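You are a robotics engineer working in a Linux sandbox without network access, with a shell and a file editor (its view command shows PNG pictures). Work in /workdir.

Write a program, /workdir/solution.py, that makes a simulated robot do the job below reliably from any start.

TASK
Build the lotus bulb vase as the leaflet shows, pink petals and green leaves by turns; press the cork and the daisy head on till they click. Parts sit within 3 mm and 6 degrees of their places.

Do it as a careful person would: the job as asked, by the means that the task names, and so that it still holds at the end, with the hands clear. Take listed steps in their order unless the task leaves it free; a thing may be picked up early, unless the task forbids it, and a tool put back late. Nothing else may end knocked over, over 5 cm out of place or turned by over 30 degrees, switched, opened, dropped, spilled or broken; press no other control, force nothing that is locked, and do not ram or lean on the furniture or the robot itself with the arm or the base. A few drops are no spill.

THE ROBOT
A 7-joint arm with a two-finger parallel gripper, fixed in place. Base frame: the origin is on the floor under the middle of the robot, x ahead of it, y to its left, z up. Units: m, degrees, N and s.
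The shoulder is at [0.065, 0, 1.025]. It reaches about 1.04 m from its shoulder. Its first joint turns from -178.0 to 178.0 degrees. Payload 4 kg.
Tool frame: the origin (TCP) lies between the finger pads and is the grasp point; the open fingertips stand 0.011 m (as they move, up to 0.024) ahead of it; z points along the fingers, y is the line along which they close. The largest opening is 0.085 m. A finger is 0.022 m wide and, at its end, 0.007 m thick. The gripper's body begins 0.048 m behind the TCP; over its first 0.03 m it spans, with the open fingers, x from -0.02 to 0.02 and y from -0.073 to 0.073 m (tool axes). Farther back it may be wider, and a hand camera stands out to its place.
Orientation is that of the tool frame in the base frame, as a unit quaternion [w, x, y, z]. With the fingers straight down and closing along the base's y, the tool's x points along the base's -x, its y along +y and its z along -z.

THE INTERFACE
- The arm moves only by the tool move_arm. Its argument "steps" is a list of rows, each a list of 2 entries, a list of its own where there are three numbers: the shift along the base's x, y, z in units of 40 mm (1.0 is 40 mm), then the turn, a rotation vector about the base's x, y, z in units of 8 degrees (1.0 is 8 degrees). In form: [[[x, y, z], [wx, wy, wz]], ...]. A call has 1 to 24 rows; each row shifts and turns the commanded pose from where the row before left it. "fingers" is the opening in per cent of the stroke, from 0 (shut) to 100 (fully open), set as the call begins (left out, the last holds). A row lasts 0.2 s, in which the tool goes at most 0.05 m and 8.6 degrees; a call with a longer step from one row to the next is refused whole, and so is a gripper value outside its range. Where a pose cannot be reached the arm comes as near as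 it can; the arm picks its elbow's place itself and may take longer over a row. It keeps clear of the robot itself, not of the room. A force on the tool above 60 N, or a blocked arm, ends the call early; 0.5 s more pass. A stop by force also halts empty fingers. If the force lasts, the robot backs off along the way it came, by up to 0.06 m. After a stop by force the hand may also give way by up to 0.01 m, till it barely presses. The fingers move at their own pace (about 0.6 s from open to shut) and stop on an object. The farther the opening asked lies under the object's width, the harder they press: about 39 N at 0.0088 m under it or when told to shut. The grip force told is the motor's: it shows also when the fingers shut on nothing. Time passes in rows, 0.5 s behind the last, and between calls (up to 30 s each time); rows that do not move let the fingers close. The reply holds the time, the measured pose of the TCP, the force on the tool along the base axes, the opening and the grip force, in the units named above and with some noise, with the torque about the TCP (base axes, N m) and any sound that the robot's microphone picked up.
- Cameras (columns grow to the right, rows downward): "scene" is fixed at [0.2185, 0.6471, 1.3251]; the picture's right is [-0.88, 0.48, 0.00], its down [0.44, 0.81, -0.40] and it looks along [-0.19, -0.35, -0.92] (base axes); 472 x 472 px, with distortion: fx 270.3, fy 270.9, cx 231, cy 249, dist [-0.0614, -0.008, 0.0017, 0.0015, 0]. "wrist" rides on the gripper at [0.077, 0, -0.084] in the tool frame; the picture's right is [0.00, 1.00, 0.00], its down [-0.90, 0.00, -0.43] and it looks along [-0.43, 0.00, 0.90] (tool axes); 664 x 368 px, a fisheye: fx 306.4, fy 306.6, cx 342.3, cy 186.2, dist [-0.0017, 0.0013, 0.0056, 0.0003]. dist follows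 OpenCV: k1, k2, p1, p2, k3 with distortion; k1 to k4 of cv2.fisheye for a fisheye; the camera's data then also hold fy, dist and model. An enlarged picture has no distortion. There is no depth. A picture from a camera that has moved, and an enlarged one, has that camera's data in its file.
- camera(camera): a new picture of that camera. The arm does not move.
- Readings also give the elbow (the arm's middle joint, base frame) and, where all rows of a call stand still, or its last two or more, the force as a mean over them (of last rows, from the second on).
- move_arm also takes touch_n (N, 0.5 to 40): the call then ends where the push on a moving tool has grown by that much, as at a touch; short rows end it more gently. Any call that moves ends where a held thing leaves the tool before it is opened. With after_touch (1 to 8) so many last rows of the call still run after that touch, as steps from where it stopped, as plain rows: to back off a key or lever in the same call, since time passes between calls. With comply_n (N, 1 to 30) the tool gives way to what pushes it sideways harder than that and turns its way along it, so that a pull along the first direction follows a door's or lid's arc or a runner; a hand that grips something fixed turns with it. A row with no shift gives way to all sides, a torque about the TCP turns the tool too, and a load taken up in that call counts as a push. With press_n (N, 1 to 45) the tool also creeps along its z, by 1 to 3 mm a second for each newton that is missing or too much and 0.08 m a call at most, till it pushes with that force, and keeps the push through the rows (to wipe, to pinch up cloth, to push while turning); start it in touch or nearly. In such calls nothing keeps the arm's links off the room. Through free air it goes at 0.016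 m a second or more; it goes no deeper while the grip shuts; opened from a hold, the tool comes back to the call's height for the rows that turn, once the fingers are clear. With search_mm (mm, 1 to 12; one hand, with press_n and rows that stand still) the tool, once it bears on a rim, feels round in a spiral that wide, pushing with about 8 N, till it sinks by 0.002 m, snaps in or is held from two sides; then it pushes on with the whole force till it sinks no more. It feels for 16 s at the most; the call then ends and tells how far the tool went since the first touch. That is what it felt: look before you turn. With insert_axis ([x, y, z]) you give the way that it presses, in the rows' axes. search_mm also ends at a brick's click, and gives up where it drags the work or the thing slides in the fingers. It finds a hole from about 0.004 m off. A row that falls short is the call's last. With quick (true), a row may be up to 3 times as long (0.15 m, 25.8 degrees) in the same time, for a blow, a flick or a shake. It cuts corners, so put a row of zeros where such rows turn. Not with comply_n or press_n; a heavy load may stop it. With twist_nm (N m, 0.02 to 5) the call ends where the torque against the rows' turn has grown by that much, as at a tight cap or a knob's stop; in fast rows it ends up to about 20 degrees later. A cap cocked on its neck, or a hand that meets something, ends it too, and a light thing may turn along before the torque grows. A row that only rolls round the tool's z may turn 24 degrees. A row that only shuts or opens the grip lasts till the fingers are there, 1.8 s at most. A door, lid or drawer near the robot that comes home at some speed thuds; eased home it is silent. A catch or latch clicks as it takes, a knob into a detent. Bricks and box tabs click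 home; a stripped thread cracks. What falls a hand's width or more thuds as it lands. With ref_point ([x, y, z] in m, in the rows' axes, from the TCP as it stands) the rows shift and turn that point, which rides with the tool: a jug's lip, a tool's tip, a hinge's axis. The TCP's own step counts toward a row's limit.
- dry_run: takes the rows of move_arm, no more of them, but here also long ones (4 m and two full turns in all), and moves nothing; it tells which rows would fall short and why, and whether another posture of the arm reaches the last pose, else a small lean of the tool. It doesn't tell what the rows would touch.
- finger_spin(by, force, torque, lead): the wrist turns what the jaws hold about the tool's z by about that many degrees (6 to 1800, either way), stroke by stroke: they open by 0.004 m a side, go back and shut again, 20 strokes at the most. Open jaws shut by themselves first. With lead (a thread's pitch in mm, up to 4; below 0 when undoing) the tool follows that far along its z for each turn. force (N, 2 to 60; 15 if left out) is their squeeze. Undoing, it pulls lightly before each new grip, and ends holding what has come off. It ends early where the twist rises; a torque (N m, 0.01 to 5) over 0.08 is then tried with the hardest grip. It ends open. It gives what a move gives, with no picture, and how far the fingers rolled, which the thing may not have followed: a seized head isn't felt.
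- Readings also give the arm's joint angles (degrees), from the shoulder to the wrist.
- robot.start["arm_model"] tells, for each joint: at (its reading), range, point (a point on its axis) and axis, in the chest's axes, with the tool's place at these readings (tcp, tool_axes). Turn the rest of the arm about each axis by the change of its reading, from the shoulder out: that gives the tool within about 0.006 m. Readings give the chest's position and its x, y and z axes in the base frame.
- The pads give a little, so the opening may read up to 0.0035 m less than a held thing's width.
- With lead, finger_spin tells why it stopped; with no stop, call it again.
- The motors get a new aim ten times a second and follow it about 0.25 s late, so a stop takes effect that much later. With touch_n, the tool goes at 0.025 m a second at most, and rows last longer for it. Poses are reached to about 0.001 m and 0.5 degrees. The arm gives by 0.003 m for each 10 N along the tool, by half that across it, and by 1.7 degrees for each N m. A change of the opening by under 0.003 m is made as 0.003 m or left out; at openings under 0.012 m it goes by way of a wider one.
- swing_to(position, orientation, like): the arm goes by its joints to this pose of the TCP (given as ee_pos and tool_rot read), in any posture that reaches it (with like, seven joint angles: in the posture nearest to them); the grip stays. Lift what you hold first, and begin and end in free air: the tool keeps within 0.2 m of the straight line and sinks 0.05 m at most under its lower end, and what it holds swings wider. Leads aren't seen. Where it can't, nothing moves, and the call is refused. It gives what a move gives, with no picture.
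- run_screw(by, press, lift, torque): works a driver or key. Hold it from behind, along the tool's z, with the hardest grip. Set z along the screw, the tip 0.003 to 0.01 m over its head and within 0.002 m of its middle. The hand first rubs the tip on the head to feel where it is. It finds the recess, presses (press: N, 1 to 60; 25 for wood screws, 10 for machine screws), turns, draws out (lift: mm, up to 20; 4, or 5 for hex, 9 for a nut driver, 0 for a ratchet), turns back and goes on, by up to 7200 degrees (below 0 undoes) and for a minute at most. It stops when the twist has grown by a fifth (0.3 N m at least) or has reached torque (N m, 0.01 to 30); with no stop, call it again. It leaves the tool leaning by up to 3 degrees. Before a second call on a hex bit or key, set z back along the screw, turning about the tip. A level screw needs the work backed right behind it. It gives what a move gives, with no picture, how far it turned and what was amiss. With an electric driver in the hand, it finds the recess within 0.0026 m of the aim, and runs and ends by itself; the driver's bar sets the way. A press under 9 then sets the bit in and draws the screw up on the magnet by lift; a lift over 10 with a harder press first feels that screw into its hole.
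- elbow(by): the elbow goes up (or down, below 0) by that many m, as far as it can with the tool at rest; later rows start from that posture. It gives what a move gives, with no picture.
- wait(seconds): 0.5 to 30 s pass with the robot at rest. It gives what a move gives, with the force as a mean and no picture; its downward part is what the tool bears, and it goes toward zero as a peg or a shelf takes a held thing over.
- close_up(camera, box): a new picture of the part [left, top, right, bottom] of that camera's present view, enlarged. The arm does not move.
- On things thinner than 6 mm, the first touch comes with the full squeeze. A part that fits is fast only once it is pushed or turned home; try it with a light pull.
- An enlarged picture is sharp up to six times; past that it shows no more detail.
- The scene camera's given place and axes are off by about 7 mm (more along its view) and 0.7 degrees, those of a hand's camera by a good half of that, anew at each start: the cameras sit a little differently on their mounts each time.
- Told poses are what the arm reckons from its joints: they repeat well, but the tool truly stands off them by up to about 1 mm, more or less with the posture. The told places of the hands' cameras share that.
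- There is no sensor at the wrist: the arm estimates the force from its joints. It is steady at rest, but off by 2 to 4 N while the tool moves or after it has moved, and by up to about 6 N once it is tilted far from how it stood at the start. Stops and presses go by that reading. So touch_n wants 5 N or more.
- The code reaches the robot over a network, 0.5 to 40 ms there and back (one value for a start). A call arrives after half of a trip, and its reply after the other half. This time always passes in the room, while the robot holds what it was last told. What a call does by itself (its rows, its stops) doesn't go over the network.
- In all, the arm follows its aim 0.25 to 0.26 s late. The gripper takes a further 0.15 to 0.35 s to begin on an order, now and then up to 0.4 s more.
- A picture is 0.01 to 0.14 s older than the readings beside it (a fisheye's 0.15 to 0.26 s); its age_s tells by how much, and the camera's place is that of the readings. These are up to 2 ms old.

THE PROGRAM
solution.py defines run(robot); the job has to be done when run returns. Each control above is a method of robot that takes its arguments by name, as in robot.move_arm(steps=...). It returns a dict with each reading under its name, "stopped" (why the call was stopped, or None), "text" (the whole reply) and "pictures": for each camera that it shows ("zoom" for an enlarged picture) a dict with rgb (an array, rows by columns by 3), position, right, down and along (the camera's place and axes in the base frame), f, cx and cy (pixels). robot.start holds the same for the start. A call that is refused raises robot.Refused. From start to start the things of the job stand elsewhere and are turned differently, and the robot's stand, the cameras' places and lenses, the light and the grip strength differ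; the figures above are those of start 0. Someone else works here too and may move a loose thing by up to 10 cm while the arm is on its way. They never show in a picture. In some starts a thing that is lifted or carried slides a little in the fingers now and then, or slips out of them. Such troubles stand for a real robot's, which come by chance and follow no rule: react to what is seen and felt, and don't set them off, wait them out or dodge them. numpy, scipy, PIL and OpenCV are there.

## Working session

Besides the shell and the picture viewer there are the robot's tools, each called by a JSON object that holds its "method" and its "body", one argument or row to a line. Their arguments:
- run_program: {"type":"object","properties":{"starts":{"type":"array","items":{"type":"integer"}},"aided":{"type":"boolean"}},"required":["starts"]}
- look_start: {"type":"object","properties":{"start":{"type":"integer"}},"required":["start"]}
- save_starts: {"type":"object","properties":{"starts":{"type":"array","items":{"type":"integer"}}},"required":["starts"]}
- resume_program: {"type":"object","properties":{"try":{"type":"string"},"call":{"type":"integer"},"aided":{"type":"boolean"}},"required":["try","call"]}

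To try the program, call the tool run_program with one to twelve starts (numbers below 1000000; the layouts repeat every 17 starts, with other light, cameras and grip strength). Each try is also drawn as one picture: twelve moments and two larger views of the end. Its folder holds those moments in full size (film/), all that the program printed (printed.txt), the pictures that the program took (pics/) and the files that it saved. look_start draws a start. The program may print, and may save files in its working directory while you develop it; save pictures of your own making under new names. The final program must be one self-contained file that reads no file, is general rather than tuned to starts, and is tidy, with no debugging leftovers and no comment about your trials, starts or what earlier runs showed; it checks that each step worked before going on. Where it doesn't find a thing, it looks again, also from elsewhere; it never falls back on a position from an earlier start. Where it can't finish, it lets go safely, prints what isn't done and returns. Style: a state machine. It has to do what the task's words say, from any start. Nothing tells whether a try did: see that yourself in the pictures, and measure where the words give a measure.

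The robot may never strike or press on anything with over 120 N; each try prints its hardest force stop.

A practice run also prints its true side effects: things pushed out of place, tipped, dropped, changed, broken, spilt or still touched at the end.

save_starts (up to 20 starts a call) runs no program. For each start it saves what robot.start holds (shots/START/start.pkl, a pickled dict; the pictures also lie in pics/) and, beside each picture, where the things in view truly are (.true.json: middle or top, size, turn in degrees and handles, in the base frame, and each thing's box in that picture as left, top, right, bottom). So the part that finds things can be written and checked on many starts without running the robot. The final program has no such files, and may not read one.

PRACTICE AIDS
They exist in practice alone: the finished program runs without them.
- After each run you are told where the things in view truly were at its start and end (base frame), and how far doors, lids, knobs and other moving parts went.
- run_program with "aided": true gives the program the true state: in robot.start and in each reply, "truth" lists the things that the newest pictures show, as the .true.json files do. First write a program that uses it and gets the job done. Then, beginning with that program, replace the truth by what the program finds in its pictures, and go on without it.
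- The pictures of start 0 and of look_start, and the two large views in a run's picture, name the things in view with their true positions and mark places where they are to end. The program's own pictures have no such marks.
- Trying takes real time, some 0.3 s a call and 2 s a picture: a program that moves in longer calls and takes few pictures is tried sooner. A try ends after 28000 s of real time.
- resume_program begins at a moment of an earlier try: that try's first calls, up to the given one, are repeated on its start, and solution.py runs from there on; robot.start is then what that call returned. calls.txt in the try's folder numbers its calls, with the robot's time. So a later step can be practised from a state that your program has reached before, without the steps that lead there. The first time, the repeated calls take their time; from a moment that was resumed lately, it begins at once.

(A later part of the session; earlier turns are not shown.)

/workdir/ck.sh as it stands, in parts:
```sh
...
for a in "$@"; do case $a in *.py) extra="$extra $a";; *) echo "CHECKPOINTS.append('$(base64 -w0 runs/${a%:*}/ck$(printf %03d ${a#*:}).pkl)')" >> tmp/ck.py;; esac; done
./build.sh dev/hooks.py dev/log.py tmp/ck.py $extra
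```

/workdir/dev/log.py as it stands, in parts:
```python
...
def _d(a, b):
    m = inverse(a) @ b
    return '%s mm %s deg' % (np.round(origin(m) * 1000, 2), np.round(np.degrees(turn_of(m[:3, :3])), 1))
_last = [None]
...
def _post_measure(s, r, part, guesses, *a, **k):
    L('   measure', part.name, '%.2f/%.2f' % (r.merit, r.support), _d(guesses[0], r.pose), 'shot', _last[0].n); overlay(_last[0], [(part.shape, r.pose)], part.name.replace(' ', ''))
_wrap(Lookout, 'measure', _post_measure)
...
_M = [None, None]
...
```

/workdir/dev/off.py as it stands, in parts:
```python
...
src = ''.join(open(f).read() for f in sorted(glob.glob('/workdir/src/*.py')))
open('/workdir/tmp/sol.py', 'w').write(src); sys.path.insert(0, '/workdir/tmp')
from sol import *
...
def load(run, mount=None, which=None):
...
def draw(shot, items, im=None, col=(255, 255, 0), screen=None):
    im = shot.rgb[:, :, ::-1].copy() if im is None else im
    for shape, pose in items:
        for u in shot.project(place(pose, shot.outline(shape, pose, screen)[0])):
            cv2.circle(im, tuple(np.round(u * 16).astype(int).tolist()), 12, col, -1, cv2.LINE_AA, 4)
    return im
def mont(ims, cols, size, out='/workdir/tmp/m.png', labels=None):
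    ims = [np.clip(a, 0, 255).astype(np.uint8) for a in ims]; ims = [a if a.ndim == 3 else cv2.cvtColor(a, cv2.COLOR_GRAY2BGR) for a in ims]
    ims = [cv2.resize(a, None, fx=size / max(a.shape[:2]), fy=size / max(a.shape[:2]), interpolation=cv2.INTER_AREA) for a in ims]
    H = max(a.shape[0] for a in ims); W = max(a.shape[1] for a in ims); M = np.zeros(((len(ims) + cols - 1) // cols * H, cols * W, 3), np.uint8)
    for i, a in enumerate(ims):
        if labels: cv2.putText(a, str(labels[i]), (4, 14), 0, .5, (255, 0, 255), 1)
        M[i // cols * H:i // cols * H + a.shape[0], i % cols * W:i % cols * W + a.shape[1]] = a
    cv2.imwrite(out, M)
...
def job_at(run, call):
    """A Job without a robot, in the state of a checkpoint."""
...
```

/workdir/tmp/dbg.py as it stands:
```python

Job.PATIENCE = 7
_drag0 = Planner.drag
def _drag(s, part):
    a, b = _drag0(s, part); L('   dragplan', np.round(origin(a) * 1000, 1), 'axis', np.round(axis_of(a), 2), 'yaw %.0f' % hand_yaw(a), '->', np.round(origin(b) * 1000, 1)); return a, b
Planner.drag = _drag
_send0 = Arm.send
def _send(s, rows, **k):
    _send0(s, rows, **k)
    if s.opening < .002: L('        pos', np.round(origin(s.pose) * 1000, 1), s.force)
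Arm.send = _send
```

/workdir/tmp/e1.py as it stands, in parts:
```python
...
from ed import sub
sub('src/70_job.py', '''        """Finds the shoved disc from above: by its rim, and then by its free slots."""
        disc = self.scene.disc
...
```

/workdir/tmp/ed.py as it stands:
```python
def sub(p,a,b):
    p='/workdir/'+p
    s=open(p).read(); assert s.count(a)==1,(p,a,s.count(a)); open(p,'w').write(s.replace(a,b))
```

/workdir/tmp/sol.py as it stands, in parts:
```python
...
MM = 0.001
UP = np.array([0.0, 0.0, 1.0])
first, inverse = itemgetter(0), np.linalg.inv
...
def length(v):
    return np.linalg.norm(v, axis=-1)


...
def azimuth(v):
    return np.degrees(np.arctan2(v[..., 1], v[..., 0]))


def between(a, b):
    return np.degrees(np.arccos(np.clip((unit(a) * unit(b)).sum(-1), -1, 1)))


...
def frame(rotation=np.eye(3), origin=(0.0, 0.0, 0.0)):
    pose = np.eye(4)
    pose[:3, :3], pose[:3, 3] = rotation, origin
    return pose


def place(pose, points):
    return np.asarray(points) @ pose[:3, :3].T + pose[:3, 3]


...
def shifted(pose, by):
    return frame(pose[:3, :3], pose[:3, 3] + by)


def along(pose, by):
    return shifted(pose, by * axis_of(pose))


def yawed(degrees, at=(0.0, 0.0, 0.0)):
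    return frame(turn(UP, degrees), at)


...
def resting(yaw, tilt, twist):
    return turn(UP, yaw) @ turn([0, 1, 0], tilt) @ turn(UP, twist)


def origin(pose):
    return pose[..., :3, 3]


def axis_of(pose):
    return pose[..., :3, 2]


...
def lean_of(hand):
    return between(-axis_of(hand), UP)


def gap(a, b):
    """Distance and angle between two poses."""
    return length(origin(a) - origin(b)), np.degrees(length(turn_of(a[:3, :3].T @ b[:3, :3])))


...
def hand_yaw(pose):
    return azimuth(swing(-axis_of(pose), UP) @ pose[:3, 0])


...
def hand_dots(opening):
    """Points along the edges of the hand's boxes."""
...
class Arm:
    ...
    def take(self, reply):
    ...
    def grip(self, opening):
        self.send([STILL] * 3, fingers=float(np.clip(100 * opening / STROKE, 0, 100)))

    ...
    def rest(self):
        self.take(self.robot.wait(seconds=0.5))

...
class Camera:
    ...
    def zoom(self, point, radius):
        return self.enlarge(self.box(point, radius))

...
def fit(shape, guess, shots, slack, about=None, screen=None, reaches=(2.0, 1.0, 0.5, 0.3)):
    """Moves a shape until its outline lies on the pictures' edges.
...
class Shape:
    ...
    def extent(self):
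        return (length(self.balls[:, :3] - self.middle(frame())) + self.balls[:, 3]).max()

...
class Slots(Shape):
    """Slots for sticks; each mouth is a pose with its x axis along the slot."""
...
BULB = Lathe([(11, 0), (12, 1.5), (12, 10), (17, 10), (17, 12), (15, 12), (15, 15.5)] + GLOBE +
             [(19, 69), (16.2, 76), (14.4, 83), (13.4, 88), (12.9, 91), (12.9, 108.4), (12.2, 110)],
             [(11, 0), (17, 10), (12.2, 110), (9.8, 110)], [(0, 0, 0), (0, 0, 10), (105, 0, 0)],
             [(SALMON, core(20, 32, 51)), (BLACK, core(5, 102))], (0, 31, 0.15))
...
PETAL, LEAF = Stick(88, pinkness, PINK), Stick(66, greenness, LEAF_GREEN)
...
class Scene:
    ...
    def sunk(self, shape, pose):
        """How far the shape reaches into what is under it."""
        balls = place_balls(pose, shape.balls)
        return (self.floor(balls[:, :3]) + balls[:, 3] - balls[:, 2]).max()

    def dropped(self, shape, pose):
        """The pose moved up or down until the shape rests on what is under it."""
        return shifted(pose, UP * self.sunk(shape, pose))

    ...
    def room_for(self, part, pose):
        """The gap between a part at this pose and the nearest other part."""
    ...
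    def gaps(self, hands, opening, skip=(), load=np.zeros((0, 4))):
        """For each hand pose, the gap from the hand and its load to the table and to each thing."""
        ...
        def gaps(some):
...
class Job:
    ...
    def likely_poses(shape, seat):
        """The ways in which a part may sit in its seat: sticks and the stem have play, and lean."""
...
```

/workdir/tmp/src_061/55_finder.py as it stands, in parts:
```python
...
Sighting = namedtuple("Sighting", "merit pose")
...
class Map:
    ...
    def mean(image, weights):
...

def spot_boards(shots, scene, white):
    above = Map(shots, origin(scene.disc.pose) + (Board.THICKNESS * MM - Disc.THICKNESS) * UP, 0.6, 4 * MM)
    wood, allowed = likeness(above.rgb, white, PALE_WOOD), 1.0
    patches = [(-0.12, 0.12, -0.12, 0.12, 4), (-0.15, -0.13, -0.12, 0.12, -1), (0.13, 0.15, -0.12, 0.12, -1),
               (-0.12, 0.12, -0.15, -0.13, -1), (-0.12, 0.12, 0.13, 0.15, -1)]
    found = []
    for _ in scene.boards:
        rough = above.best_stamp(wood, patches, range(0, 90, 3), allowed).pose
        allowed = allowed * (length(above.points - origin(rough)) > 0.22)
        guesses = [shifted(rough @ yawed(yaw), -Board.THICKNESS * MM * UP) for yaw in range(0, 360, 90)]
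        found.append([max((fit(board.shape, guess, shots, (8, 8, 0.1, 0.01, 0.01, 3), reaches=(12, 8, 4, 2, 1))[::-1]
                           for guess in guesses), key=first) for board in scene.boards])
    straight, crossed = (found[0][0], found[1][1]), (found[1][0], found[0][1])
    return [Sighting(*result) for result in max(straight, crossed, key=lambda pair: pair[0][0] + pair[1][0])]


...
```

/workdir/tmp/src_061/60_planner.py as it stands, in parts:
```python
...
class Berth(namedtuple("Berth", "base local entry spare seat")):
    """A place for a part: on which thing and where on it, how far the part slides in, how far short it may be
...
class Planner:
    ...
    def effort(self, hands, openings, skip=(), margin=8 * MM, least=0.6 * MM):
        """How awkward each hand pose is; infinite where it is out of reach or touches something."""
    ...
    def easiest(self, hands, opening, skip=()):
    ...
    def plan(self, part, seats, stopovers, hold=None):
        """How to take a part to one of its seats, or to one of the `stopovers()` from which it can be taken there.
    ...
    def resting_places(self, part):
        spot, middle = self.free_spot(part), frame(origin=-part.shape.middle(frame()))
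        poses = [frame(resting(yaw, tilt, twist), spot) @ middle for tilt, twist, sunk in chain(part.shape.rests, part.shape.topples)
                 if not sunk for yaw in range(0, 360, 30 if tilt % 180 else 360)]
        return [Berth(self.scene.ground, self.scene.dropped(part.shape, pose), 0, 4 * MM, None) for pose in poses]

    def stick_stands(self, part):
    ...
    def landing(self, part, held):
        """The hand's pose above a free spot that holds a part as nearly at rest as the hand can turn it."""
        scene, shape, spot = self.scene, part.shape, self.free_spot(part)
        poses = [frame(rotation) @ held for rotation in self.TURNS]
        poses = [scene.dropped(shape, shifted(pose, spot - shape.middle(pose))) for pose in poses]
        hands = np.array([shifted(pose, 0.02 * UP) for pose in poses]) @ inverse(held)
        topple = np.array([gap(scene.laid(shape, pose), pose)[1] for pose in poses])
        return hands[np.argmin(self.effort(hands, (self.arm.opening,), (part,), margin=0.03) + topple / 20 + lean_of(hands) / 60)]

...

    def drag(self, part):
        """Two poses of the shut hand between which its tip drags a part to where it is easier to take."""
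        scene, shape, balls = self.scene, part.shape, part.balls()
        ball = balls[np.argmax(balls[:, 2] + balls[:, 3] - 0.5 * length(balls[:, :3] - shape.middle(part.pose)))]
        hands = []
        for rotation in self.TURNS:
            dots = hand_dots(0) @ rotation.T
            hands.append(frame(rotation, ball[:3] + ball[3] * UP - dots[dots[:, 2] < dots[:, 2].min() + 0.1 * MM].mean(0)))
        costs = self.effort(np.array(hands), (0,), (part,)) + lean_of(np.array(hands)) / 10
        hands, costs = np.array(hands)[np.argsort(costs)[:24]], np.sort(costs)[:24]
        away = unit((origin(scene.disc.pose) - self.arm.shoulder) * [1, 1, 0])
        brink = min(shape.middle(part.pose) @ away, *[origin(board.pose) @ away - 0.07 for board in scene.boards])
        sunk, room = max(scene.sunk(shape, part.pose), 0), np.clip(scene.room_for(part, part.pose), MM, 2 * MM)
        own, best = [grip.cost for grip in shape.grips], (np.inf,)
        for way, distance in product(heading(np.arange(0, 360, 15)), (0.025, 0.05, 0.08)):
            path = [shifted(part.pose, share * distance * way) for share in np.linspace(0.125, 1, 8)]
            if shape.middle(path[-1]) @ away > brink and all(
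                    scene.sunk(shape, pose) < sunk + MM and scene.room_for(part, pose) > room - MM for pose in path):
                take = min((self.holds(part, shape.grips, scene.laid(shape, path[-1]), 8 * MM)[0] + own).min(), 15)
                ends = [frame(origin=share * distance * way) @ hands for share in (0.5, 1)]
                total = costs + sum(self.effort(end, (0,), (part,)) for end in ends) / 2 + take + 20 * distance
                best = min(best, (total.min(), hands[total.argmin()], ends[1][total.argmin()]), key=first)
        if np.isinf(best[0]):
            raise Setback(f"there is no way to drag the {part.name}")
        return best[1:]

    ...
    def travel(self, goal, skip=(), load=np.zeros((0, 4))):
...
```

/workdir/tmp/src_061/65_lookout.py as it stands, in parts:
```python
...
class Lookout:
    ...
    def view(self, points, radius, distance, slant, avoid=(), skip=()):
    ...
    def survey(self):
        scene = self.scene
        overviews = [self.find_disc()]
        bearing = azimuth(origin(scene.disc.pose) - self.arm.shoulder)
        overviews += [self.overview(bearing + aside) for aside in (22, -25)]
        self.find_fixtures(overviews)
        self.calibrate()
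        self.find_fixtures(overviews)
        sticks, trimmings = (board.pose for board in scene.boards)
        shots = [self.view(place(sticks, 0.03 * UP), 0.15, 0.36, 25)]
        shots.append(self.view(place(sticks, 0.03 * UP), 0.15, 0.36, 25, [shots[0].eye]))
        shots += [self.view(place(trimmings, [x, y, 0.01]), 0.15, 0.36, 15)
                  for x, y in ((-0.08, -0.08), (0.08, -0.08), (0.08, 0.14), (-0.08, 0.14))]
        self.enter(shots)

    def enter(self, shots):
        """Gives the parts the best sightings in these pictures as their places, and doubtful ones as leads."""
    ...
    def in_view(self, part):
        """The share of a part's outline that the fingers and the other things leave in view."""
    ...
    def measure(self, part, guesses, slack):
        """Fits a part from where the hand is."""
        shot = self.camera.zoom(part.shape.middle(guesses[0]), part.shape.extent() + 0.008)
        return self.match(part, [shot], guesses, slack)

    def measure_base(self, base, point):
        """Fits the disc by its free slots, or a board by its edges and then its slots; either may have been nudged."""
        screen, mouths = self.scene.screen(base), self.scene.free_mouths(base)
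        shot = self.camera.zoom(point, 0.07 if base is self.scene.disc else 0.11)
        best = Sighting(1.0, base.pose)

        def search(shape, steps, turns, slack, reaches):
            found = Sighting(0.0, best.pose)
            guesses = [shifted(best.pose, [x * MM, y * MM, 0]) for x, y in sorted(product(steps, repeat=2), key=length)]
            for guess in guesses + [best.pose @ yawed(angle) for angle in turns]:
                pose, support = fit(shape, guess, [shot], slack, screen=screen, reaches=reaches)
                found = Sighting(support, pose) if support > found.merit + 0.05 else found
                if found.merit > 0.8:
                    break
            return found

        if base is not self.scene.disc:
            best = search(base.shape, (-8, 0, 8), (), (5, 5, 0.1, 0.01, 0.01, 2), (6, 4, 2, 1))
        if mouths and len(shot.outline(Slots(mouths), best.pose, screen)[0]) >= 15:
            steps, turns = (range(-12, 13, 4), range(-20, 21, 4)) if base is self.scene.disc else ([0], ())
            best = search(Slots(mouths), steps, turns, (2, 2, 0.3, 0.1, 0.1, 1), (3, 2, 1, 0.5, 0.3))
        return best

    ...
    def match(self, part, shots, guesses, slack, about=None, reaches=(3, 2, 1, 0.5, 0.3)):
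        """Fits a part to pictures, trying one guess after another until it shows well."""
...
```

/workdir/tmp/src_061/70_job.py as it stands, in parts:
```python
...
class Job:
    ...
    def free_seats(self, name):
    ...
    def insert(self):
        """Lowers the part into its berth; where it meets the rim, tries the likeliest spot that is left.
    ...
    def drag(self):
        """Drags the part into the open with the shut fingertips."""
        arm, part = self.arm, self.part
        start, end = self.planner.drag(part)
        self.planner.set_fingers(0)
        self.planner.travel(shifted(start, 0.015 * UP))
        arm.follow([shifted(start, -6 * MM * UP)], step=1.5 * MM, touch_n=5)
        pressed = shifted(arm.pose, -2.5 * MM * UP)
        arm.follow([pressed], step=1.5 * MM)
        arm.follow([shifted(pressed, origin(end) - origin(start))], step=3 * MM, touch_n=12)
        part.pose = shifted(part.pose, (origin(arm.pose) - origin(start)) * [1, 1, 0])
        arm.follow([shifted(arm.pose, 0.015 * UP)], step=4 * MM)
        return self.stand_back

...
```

```bash
cd /workdir && cat > tmp/e2.py <<'EOF'
import sys; sys.path.insert(0,'/workdir/tmp')
from ed import sub
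# 1. boards
sub('src/55_finder.py', '''def spot_boards(shots, scene, white):''', '''def refit(shape, pose, shots, steps, turns, slack, reaches, screen=None):
    """The best fit of a level thing that may be off a pose by one of these steps (mm) or turns."""
    best = Sighting(0.0, pose)
    guesses = [shifted(pose, [x * MM, y * MM, 0]) for x, y in sorted(product(steps, repeat=2), key=length)]
    for guess in guesses + [pose @ yawed(angle) for angle in turns]:
        found, support = fit(shape, guess, shots, slack, screen=screen, reaches=reaches)
        best = Sighting(support, found) if support > best.merit + 0.05 else best
        if best.merit > 0.8:
            break
    return best


def refit_board(board, shots, screen=None):
    return refit(board.shape, board.pose, shots, (-8, 0, 8), (), (5, 5, 0.1, 0.01, 0.01, 2), (6, 4, 2, 1), screen)


def spot_boards(shots, scene, white):''')
sub('src/65_lookout.py', '''        best = Sighting(1.0, base.pose)

        def search(shape, steps, turns, slack, reaches):
            found = Sighting(0.0, best.pose)
            guesses = [shifted(best.pose, [x * MM, y * MM, 0]) for x, y in sorted(product(steps, repeat=2), key=length)]
            for guess in guesses + [best.pose @ yawed(angle) for angle in turns]:
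                pose, support = fit(shape, guess, [shot], slack, screen=screen, reaches=reaches)
                found = Sighting(support, pose) if support > found.merit + 0.05 else found
                if found.merit > 0.8:
                    break
            return found

        if base is not self.scene.disc:
            best = search(base.shape, (-8, 0, 8), (), (5, 5, 0.1, 0.01, 0.01, 2), (6, 4, 2, 1))
''', '''        best = Sighting(1.0, base.pose) if base is self.scene.disc else refit_board(base, [shot], screen)
''')
sub('src/65_lookout.py', '''search(Slots(mouths), steps, turns, (2, 2, 0.3, 0.1, 0.1, 1), (3, 2, 1, 0.5, 0.3))''',
 '''refit(Slots(mouths), best.pose, [shot], steps, turns, (2, 2, 0.3, 0.1, 0.1, 1), (3, 2, 1, 0.5, 0.3), screen)''')
sub('src/65_lookout.py', '''(-0.08, 0.14))]
        self.enter(shots)''', '''(-0.08, 0.14))]
        for board, near in zip(scene.boards, (shots[:2], shots[2:])):
            board.pose = refit_board(board, near).pose
        self.enter(shots)''')
# 2. stereo check
sub('src/65_lookout.py', '''        """Fits a part from where the hand is."""
        shot = self.camera.zoom(part.shape.middle(guesses[0]), part.shape.extent() + 0.008)
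        return self.match(part, [shot], guesses, slack)
''', '''        """Fits a part from where the hand is; a stick, which may show end-on, from a step aside as well."""
        arm, middle, radius = self.arm, part.shape.middle(guesses[0]), part.shape.extent() + 0.008
        shots = [self.camera.zoom(middle, radius)]
        if isinstance(part.shape, Stick):
            self.planner.travel(self.planner.easiest([arm.aim @ frame(origin=[0, y, -0.02]) for y in (-0.033, 0.033)], arm.opening))
            arm.rest()
            shots.append(self.camera.zoom(middle, radius))
        return self.match(part, shots, guesses, slack)
''')
# 3. stopovers
sub('src/60_planner.py', '''        return [Berth(self.scene.ground, self.scene.dropped(part.shape, pose), 0, 4 * MM, None) for pose in poses]
''', '''        poses = np.array([self.scene.dropped(part.shape, pose) for pose in poses])
        return [Berth(self.scene.ground, pose, 0, 4 * MM, None) for pose in poses[self.roomy(part, poses)]]

    def roomy(self, part, poses):
        """Which of these poses keep a part well away from all others, or as far as can be."""
        rooms = np.array([self.scene.room_for(part, pose) for pose in poses])
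        return rooms > rooms.max() - 5 * MM
''')
sub('src/60_planner.py', '''        poses = [scene.dropped(shape, shifted(pose, spot - shape.middle(pose))) for pose in poses]
        hands =''', '''        poses = np.array([scene.dropped(shape, shifted(pose, spot - shape.middle(pose))) for pose in poses])
        poses = poses[self.roomy(part, poses)]
        hands =''')
# 4. drag
sub('src/60_planner.py', '''    def drag(self, part):
        """Two poses of the shut hand between which its tip drags a part to where it is easier to take."""
        scene, shape, balls = self.scene, part.shape, part.balls()
        ball = balls[np.argmax(balls[:, 2] + balls[:, 3] - 0.5 * length(balls[:, :3] - shape.middle(part.pose)))]
        hands = []
        for rotation in self.TURNS:
            dots = hand_dots(0) @ rotation.T
            hands.append(frame(rotation, ball[:3] + ball[3] * UP - dots[dots[:, 2] < dots[:, 2].min() + 0.1 * MM].mean(0)))
        costs = self.effort(np.array(hands), (0,), (part,)) + lean_of(np.array(hands)) / 10
        hands, costs = np.array(hands)[np.argsort(costs)[:24]], np.sort(costs)[:24]
''', '''    def touches(self, part):
        """The best poses of the shut hand with its tip on top of a part and clear of any step beside it, and their costs."""
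        balls, hands, costs = part.balls(), [], []
        tops = balls[:, :3] + balls[:, 3:] * UP
        misses = 0.5 * length(balls[:, :3] - part.shape.middle(part.pose)) - tops[:, 2]
        misses -= misses.min()
        for index, rotation in product([index for index in np.argsort(misses)[:7] if misses[index] < 4.5 * MM], self.TURNS):
            dots = hand_dots(0) @ rotation.T
            hands.append(frame(rotation, tops[index] - dots[dots[:, 2] < dots[:, 2].min() + 0.1 * MM].mean(0)))
            costs.append(misses[index] / 0.01)
        hands = np.array(hands)
        raised = self.effort(frame(origin=3 * MM * UP) @ hands, (0,), (part,), margin=5 * MM, least=2.5 * MM)
        costs += self.effort(hands, (0,), (part,)) + np.minimum(raised, 4) + lean_of(hands) / 10
        return hands[np.argsort(costs)[:24]], np.sort(costs)[:24]

    def drag(self, part):
        """Two poses of the shut hand between which its tip drags a part to where it is easier to take."""
        scene, shape, (hands, costs) = self.scene, part.shape, self.touches(part)
''')
sub('src/60_planner.py', '''        costs += self.effort(hands, (0,), (part,)) + np.minimum(raised, 4) + lean_of(hands) / 10''', '''        costs = np.array(costs) + self.effort(hands, (0,), (part,)) + np.minimum(raised, 4) + lean_of(hands) / 10''')
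sub('src/70_job.py', '''        start, end = self.planner.drag(part)
''', '''        start, end = self.planner.drag(part)
        self.planner.failed.append(start)
''')
EOF
python3 tmp/e2.py && cat > tmp/t2.py <<'EOF'
import sys; sys.path.insert(0,'/workdir/dev')
from off import *
run='/workdir/runs/062_start102'
job = job_at(run, 449); sc=job.scene; pl=job.planner
S=load(run,job.camera.mount,which=set(range(1,17))); zs=[S[k] for k in sorted(S) if not S[k].fisheye and k<=15][-6:]
r=refit_board(sc.boards[0],zs[:2]); print(r.merit, origin(r.pose)*1000); sc.boards[0].pose=r.pose
d=pickle.load(open('/workdir/runs/061_start102/ck563.pkl','rb')); d['things'][2]['pose']=r.pose; pickle.dump(d,open('/workdir/runs/061_start102/ck563.pkl','wb'))
leaf = min([p for p in job.seated if p.name=='leaf'], key=lambda p: length(p.shape.middle(p.pose)-[.466,.468,.797]))
del job.seated[leaf]
pose = frame(resting(139,90,90),[.297,.5837,.769]) @ frame(origin=-LEAF.middle(frame()))
print('in board', place(inverse(sc.boards[0].pose), LEAF.middle(pose))*1000, 'sunk', sc.sunk(LEAF,pose)*1000)
leaf.pose = pose
for k in range(3):
  t=time.time(); a,b = pl.drag(leaf); pl.failed.append(a)
  print('start',place(inverse(sc.boards[0].pose),origin(a))*1000,'lean',lean_of(a),'yaw',hand_yaw(a),'end',place(inverse(sc.boards[0].pose),origin(b))*1000, 'gap raised', sc.gaps(shifted(a,.003*UP)[None],0,(leaf,))[0,3]*1000, time.time()-t)
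# stopover for 109's layout
job = job_at('/workdir/runs/057_start92', 105); sc=job.scene; pl=job.planner; bulb=sc.parts[1]
B=pl.resting_places(bulb); print(len(B), [round(1000*sc.room_for(bulb,b.pose)) for b in B])
p=pl.plan(bulb, job.free_seats('bulb'), lambda: pl.resting_places(bulb)); print(p.berth.base.name, BULB.middle(p.berth.pose), azimuth(axis_of(p.berth.pose)), sc.room_for(bulb,p.berth.pose))
t=time.time(); print(origin(pl.landing(bulb, inverse(p.grip.hand))), time.time()-t)
EOF
python3 tmp/t2.py
```

```text
0.8714810281517748 [191.61 578.66 759.75]
in board [-75.   -74.22   9.25] sunk -0.24901921098963165
start [-74.87 -82.22  34.36] lean 0.0 yaw 59.99999999999999 end [-134.36 -135.7    34.36] gap raised 5.003418752012934 4.882811784744263
start [-74.87 -82.22  34.36] lean 0.0 yaw -149.99999999999997 end [-134.36 -135.7    34.36] gap raised 4.588130483656139 4.968310594558716
start [-74.87 -82.22  34.36] lean 0.0 yaw 29.999999999999996 end [-134.36 -135.7    34.36] gap raised 4.588130483656139 4.961357116699219
7 [20, 20, 18, 15, 20, 20, 17]
table [0.71 0.04 0.79] -30.000000000000036 0.01672084076685993
[0.7  0.05 0.82] 5.617241144180298
```

```bash
cd /workdir && python3 - <<'EOF'
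import sys; sys.path.insert(0,'/workdir/tmp')
from ed import sub
sub('src/60_planner.py', "        return rooms > rooms.max() - 5 * MM\n", "        return rooms > min(rooms.max() - MM, 12 * MM)\n")
EOF
sed -i 's/^Job.PATIENCE = 7/Job.PATIENCE = 20/' tmp/dbg.py; ./ck.sh 1 061_start102:563 tmp/dbg.py
```

```text
(no output)
```

{"method": "resume_program", "body": {
  "try": "061_start102",
  "call": 563
}}

```text
start 102: the program ran to its end; ended at 1296 s after 152 calls; force stops 0; side effects: none; picture: runs/064_start102/film.png
truly, at the start (base frame, m): slotted lotus disc middle [0.407, 0.462, 0.774], turned 140.0 degrees; pink craft stick petal middle [0.111, 0.598, 0.812], turned 48.0 degrees; green craft stick leaf middle [0.184, 0.532, 0.801], turned 48.0 degrees; pink craft stick petal middle [0.202, 0.624, 0.812], turned 48.0 degrees; green craft stick leaf middle [0.147, 0.566, 0.801], turned 48.0 degrees; pink craft stick petal middle [0.222, 0.498, 0.812], turned 48.0 degrees; green craft stick leaf middle [0.163, 0.659, 0.801], turned 48.0 degrees; pink craft stick petal middle [0.276, 0.557, 0.812], turned 48.0 degrees; green craft stick leaf middle [0.237, 0.592, 0.801], turned 48.0 degrees; large pearl ring middle [0.46, 0.269, 0.779], turned -45.0 degrees; dabbed bulb middle [0.566, 0.405, 0.823], turned 107.0 degrees; small pearl ring middle [0.509, 0.219, 0.778], turned -45.0 degrees; flower stem middle [0.597, 0.301, 0.807], turned -45.0 degrees; cork middle [0.663, 0.171, 0.772], turned 66.0 degrees; daisy head middle [0.435, 0.157, 0.775], turned 100.0 degrees; trimmings board middle [0.537, 0.255, 0.77], turned -45.0 degrees
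truly, at the end (base frame, m): slotted lotus disc middle [0.407, 0.462, 0.774], turned 140.0 degrees; pink craft stick petal middle [0.448, 0.51, 0.807], turned -40.0 degrees; green craft stick leaf middle [0.349, 0.456, 0.797], turned 95.0 degrees; pink craft stick petal middle [0.456, 0.422, 0.807], turned 50.0 degrees; green craft stick leaf middle [0.465, 0.468, 0.797], turned 95.0 degrees; pink craft stick petal middle [0.359, 0.503, 0.807], turned 50.0 degrees; green craft stick leaf middle [0.402, 0.52, 0.797], turned -175.0 degrees; pink craft stick petal middle [0.366, 0.413, 0.808], turned -40.0 degrees; green craft stick leaf middle [0.412, 0.404, 0.797], turned 5.0 degrees; large pearl ring middle [0.407, 0.462, 0.784], turned -17.0 degrees; dabbed bulb middle [0.407, 0.462, 0.833], turned 125.0 degrees; small pearl ring middle [0.407, 0.462, 0.857], turned -19.0 degrees; flower stem middle [0.597, 0.301, 0.807], turned -45.0 degrees; cork middle [0.407, 0.462, 0.889], turned -91.0 degrees; daisy head middle [0.435, 0.157, 0.775], turned 100.0 degrees; lotus leaflet middle [0.57, 0.675, 0.893], turned -45.0 degrees
576 Setback: there is no way to move the leaf
608 Setback: the fingers missed the leaf
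632 Setback: there is no way to move the leaf
Not done: stem, daisy.
calls 715 shots 117 cpu 36
```

```bash
cd /workdir && cut -c1-190 runs/064_start102/log.txt | grep -v "^       at\|^     #.*|  | *$" | head -70
```

```text
CHOOSE  #565 cpu 1
LOCATE leaf #565 cpu 1
   study leaf True 1.14/0.66 [297.1 583.5 768. ] axis az 139 tilt 90.7 x tilt 98.1 sunk 1.9 from [297. 584. 769.] shots [91, 92, 93] cpu 6
CHOOSE leaf #576 cpu 6
APPROACH leaf #576 cpu 6
RECOVER leaf #576 cpu 7 there is no way to move the leaf
DRAG leaf #576 cpu 7
   dragplan [302.2 589.5 794.2] axis [ 0.  0. -1.] yaw 60 -> [337.6 554.2 794.2]
        pos [329.3 527.7 915.4] [ 1.5 -1.5 -0.1]
        pos [302.3 589.5 809.1] [ 1.6 -2.3  0.8]
     #579 14 {'touch_n': 5} z793.5 F [1.1, -2.9, 1.6] w0.0 41.4 | stopped in row 14: the force on the tool changed by as much as was asked | 
        pos [302.  589.3 793.5] [ 1.1 -2.9  1.6]
        pos [302.1 589.5 793.5] [ 1.1 -3.5  3.8]
        pos [337.  555.3 793.1] [ 0.  -1.8  5.9]
        pos [338.3 554.2 805.2] [ 0.7 -2.2  0.5]
STAND_BACK leaf #582 cpu 12
LOCATE leaf #585 cpu 12
   study leaf True 0.97/0.66 [323.2 558.6 767.9] axis az 136 tilt 91.1 x tilt 89.1 sunk 1.4 from [332. 549. 768.] shots [94, 95, 96] cpu 15
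CHOOSE leaf #595 cpu 15
APPROACH leaf #595 cpu 15
   plan w18 cost 3.00 lean 25->65 roll 54->157 final ('petal board', None) [ -0.  -27.5  33.2] pitch 65 open 24 cpu 16
   confirm leaf True 1.09/0.84 [323.  558.6 768.8] tilt 90.0 moved [-0.2  0.   0. ] shot 97
GRASP leaf #600 cpu 17
RECOVER leaf #608 cpu 17 the fingers missed the leaf
STAND_BACK leaf #608 cpu 17
LOCATE leaf #611 cpu 17
   study leaf True 0.97/0.84 [316.5 500.1 761.3] axis az 27 tilt 90.0 x tilt 88.4 sunk -0.3 from [323. 559. 769.] shots [98, 99, 100] cpu 18
   study leaf True 1.14/0.65 [316.5 500.3 761. ] axis az 26 tilt 90.0 x tilt 88.9 sunk -0.0 from [317. 500. 761.] shots [101, 102, 103] cpu 22
CHOOSE leaf #632 cpu 22
APPROACH leaf #632 cpu 22
RECOVER leaf #632 cpu 23 there is no way to move the leaf
DRAG leaf #632 cpu 23
   dragplan [316.5 500.3 785.9] axis [ 0.  0. -1.] yaw 180 -> [291.5 457.  785.9]
        pos [327.  513.8 919.8] [ 1.9 -3.6  1.2]
        pos [317.9 502.1 919.9] [ 1.7 -1.2  0.6]
        pos [315.9 501.3 800.7] [ 1.9 -1.2  0.8]
     #637 15 {'touch_n': 5} z785.5 F [1.1, -4.1, 1.7] w0.0 37.4 | stopped in row 13: the force on the tool changed by as much as was asked | 
        pos [317.  500.4 785.5] [ 1.1 -4.1  1.7]
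        pos [317.  500.5 785.3] [ 0.8 -5.   5.2]
        pos [292.8 459.8 785.4] [3.2 1.5 6.3]
        pos [291.  457.5 796.3] [ 2.1 -0.9 -1.2]
STAND_BACK leaf #640 cpu 27
LOCATE leaf #643 cpu 27
   study leaf True 1.06/0.76 [299.3 470.9 761. ] axis az 27 tilt 89.8 x tilt 92.3 sunk 0.3 from [293. 460. 761.] shots [104, 105, 106] cpu 30
CHOOSE leaf #655 cpu 31
APPROACH leaf #655 cpu 31
   plan w18 cost 3.50 lean 12->12 roll -53->-96 final ('trimmings board', None) [ -0.  -26.9  38.7] pitch 102 open 24 cpu 32
   confirm leaf True 1.11/0.81 [299.1 471.2 760.8] tilt 90.0 moved [-0.2  0.3  0. ] shot 107
GRASP leaf #659 cpu 32
CARRY leaf #665 cpu 32
   measure leaf 0.93/0.85 [-0.35 -0.25  0.58] mm [-0.5  0.8  0.8] deg shot 109
SET_DOWN leaf #672 cpu 34
RELEASE leaf #673 cpu 34
   short 0.23
APPROACH leaf #676 cpu 34
   plan w18 cost 1.08 lean 60->7 roll 146->129 final ('disc', 3) [ 0.  16.6 48.4] pitch 30 open 32 cpu 34
   confirm leaf True 0.99/0.80 [485.4 242.8 775.8] tilt 90.0 moved [-0.1 -0.7 -0. ] shot 111
GRASP leaf #682 cpu 35
CARRY leaf #688 cpu 35
   measure leaf 1.03/0.95 [-0.21 -0.84 -0.65] mm [-1.5  0.1 -0.2] deg shot 113
INSERT leaf #694 cpu 36
     #704 19 {'touch_n': 5} z830.8 F [0.8, -3.0, 0.2] w18.0 42.5 | stopped in row 10: the force on the tool changed by as much as was asked | 
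     #706 16 {'touch_n': 5} z818.3 F [2.6, -2.9, 2.6] w18.0 42.7 | stopped in row 16: the force on the tool changed by as much as was asked | 
RELEASE leaf #706 cpu 36
   short -0.09
CHECK leaf #709 cpu 36
   measure leaf 0.50/0.89 [ 0.2  -0.09  0.27] mm [ 0.5  0.7 -0.1] deg shot 117
   off [ 0.2  -0.07  0.27] mm [-2.5  0.7 -0.1] deg
CHOOSE leaf #715 cpu 36
```

```bash
cd /workdir && cat > tmp/t4.py <<'EOF'
import sys; sys.path.insert(0,'/workdir/dev')
from off import *
run='/workdir/runs/064_start102'
job=job_at(run,715); sc=job.scene
S=load(run,job.camera.mount,which={116,117})
for s in S.values(): s.camera.lens=pickle.load(open(run+'/ck715.pkl','rb'))['lens']
leaf=min([p for p in sc.parts if p.name=='leaf'], key=lambda p: length(p.shape.middle(p.pose)-[.466,.468,.797]))
true=leaf.pose
for shots in ([S[116]],[S[116],S[117]]):
  for wrong in (-8,-5,5,8):
    seat=along(true,wrong*MM)
    guesses=[along(s,p*MM) for p in (0,3,6,10) for s in job.likely_poses(LEAF,seat)]
    r=job.lookout.match(leaf,shots,guesses,(0.7,0.7,1.5,2,2,3))
    print(len(shots),wrong,'%.2f/%.2f'%r[:2],'from true',origin(inverse(true)@r.pose)*1000,'from wrong seat %.1f'%(1000*gap(seat,r.pose)[0]))
mont([draw(s,[(LEAF,true)]) for s in S.values()],2,500)
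EOF
python3 tmp/t4.py
```

```text
1 -8 0.00/0.00 from true [-0.  0. -8.] from wrong seat 0.0
1 -5 0.00/0.00 from true [-0.  0. -5.] from wrong seat 0.0
1 5 0.00/0.00 from true [-0.  0.  5.] from wrong seat 0.0
1 8 0.00/0.00 from true [-0.  0.  8.] from wrong seat 0.0
2 -8 0.50/0.89 from true [ 0.06 -0.37 -1.31] from wrong seat 6.7
2 -5 0.50/0.97 from true [-0.06 -0.23  0.18] from wrong seat 5.2
2 5 0.47/0.64 from true [0.07 0.04 4.64] from wrong seat 0.4
2 8 0.40/0.46 from true [0.18 0.02 7.7 ] from wrong seat 0.4
```

View /workdir/tmp/m.png

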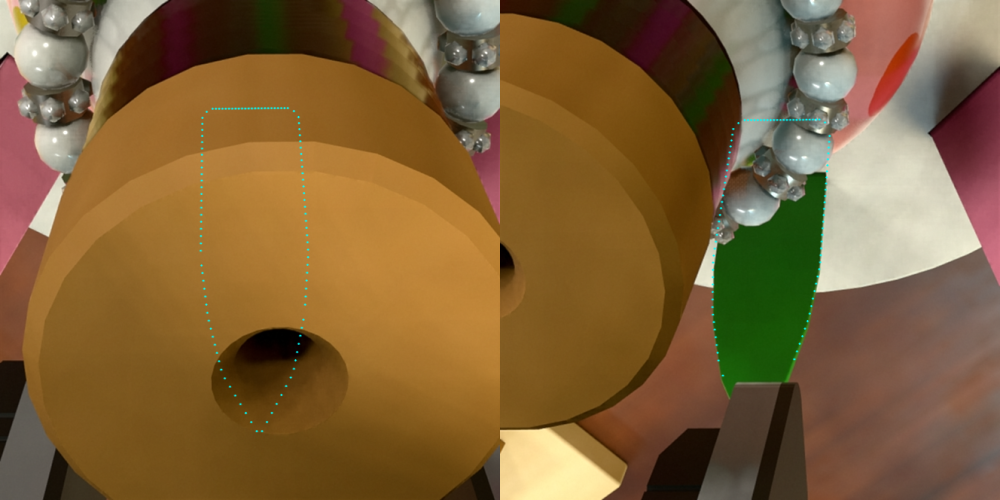

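```bash
cd /workdir && python3 - <<'EOF'
import sys; sys.path.insert(0,'/workdir/tmp')
from ed import sub
sub('src/65_lookout.py', '''        """Fits a part from where the hand is; a stick, which may show end-on, from a step aside as well."""
        arm, middle, radius = self.arm, part.shape.middle(guesses[0]), part.shape.extent() + 0.008
        shots = [self.camera.zoom(middle, radius)]
        if isinstance(part.shape, Stick):
            self.planner.travel(self.planner.easiest([arm.aim @ frame(origin=[0, y, -0.02]) for y in (-0.033, 0.033)], arm.opening))
            arm.rest()
            shots.append(self.camera.zoom(middle, radius))
        return self.match(part, shots, guesses, slack)
''', '''        """Fits a part from where the hand is; a stick, which may be hidden or show end-on, from its side as well."""
        pose, radius, stick = guesses[0], part.shape.extent() + 0.008, isinstance(part.shape, Stick)
        shots = [self.camera.zoom(part.shape.middle(pose), radius)] if not stick or self.in_view(part) > 0.5 else []
        if stick:
            avoid = [place(pose, 0.25 * UP)] + [shot.eye for shot in shots]
            shots.append(self.view(place(pose, part.shape.balls[:, :3]), radius, 0.25, 28, avoid, (part,)))
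        return self.match(part, shots, guesses, slack)
''')
sub('dev/log.py', "_d(guesses[0], r.pose), 'shot', _last[0].n)", "_d(guesses[0], r.pose), 'shot', _last[0].n, 'of', len(_M[1]), 'off axis', [int(between(q.eye - part.shape.middle(r.pose), axis_of(r.pose))) for q in _M[1]])")
EOF
./build.sh dev/hooks.py dev/log.py
```

```text
(no output)
```

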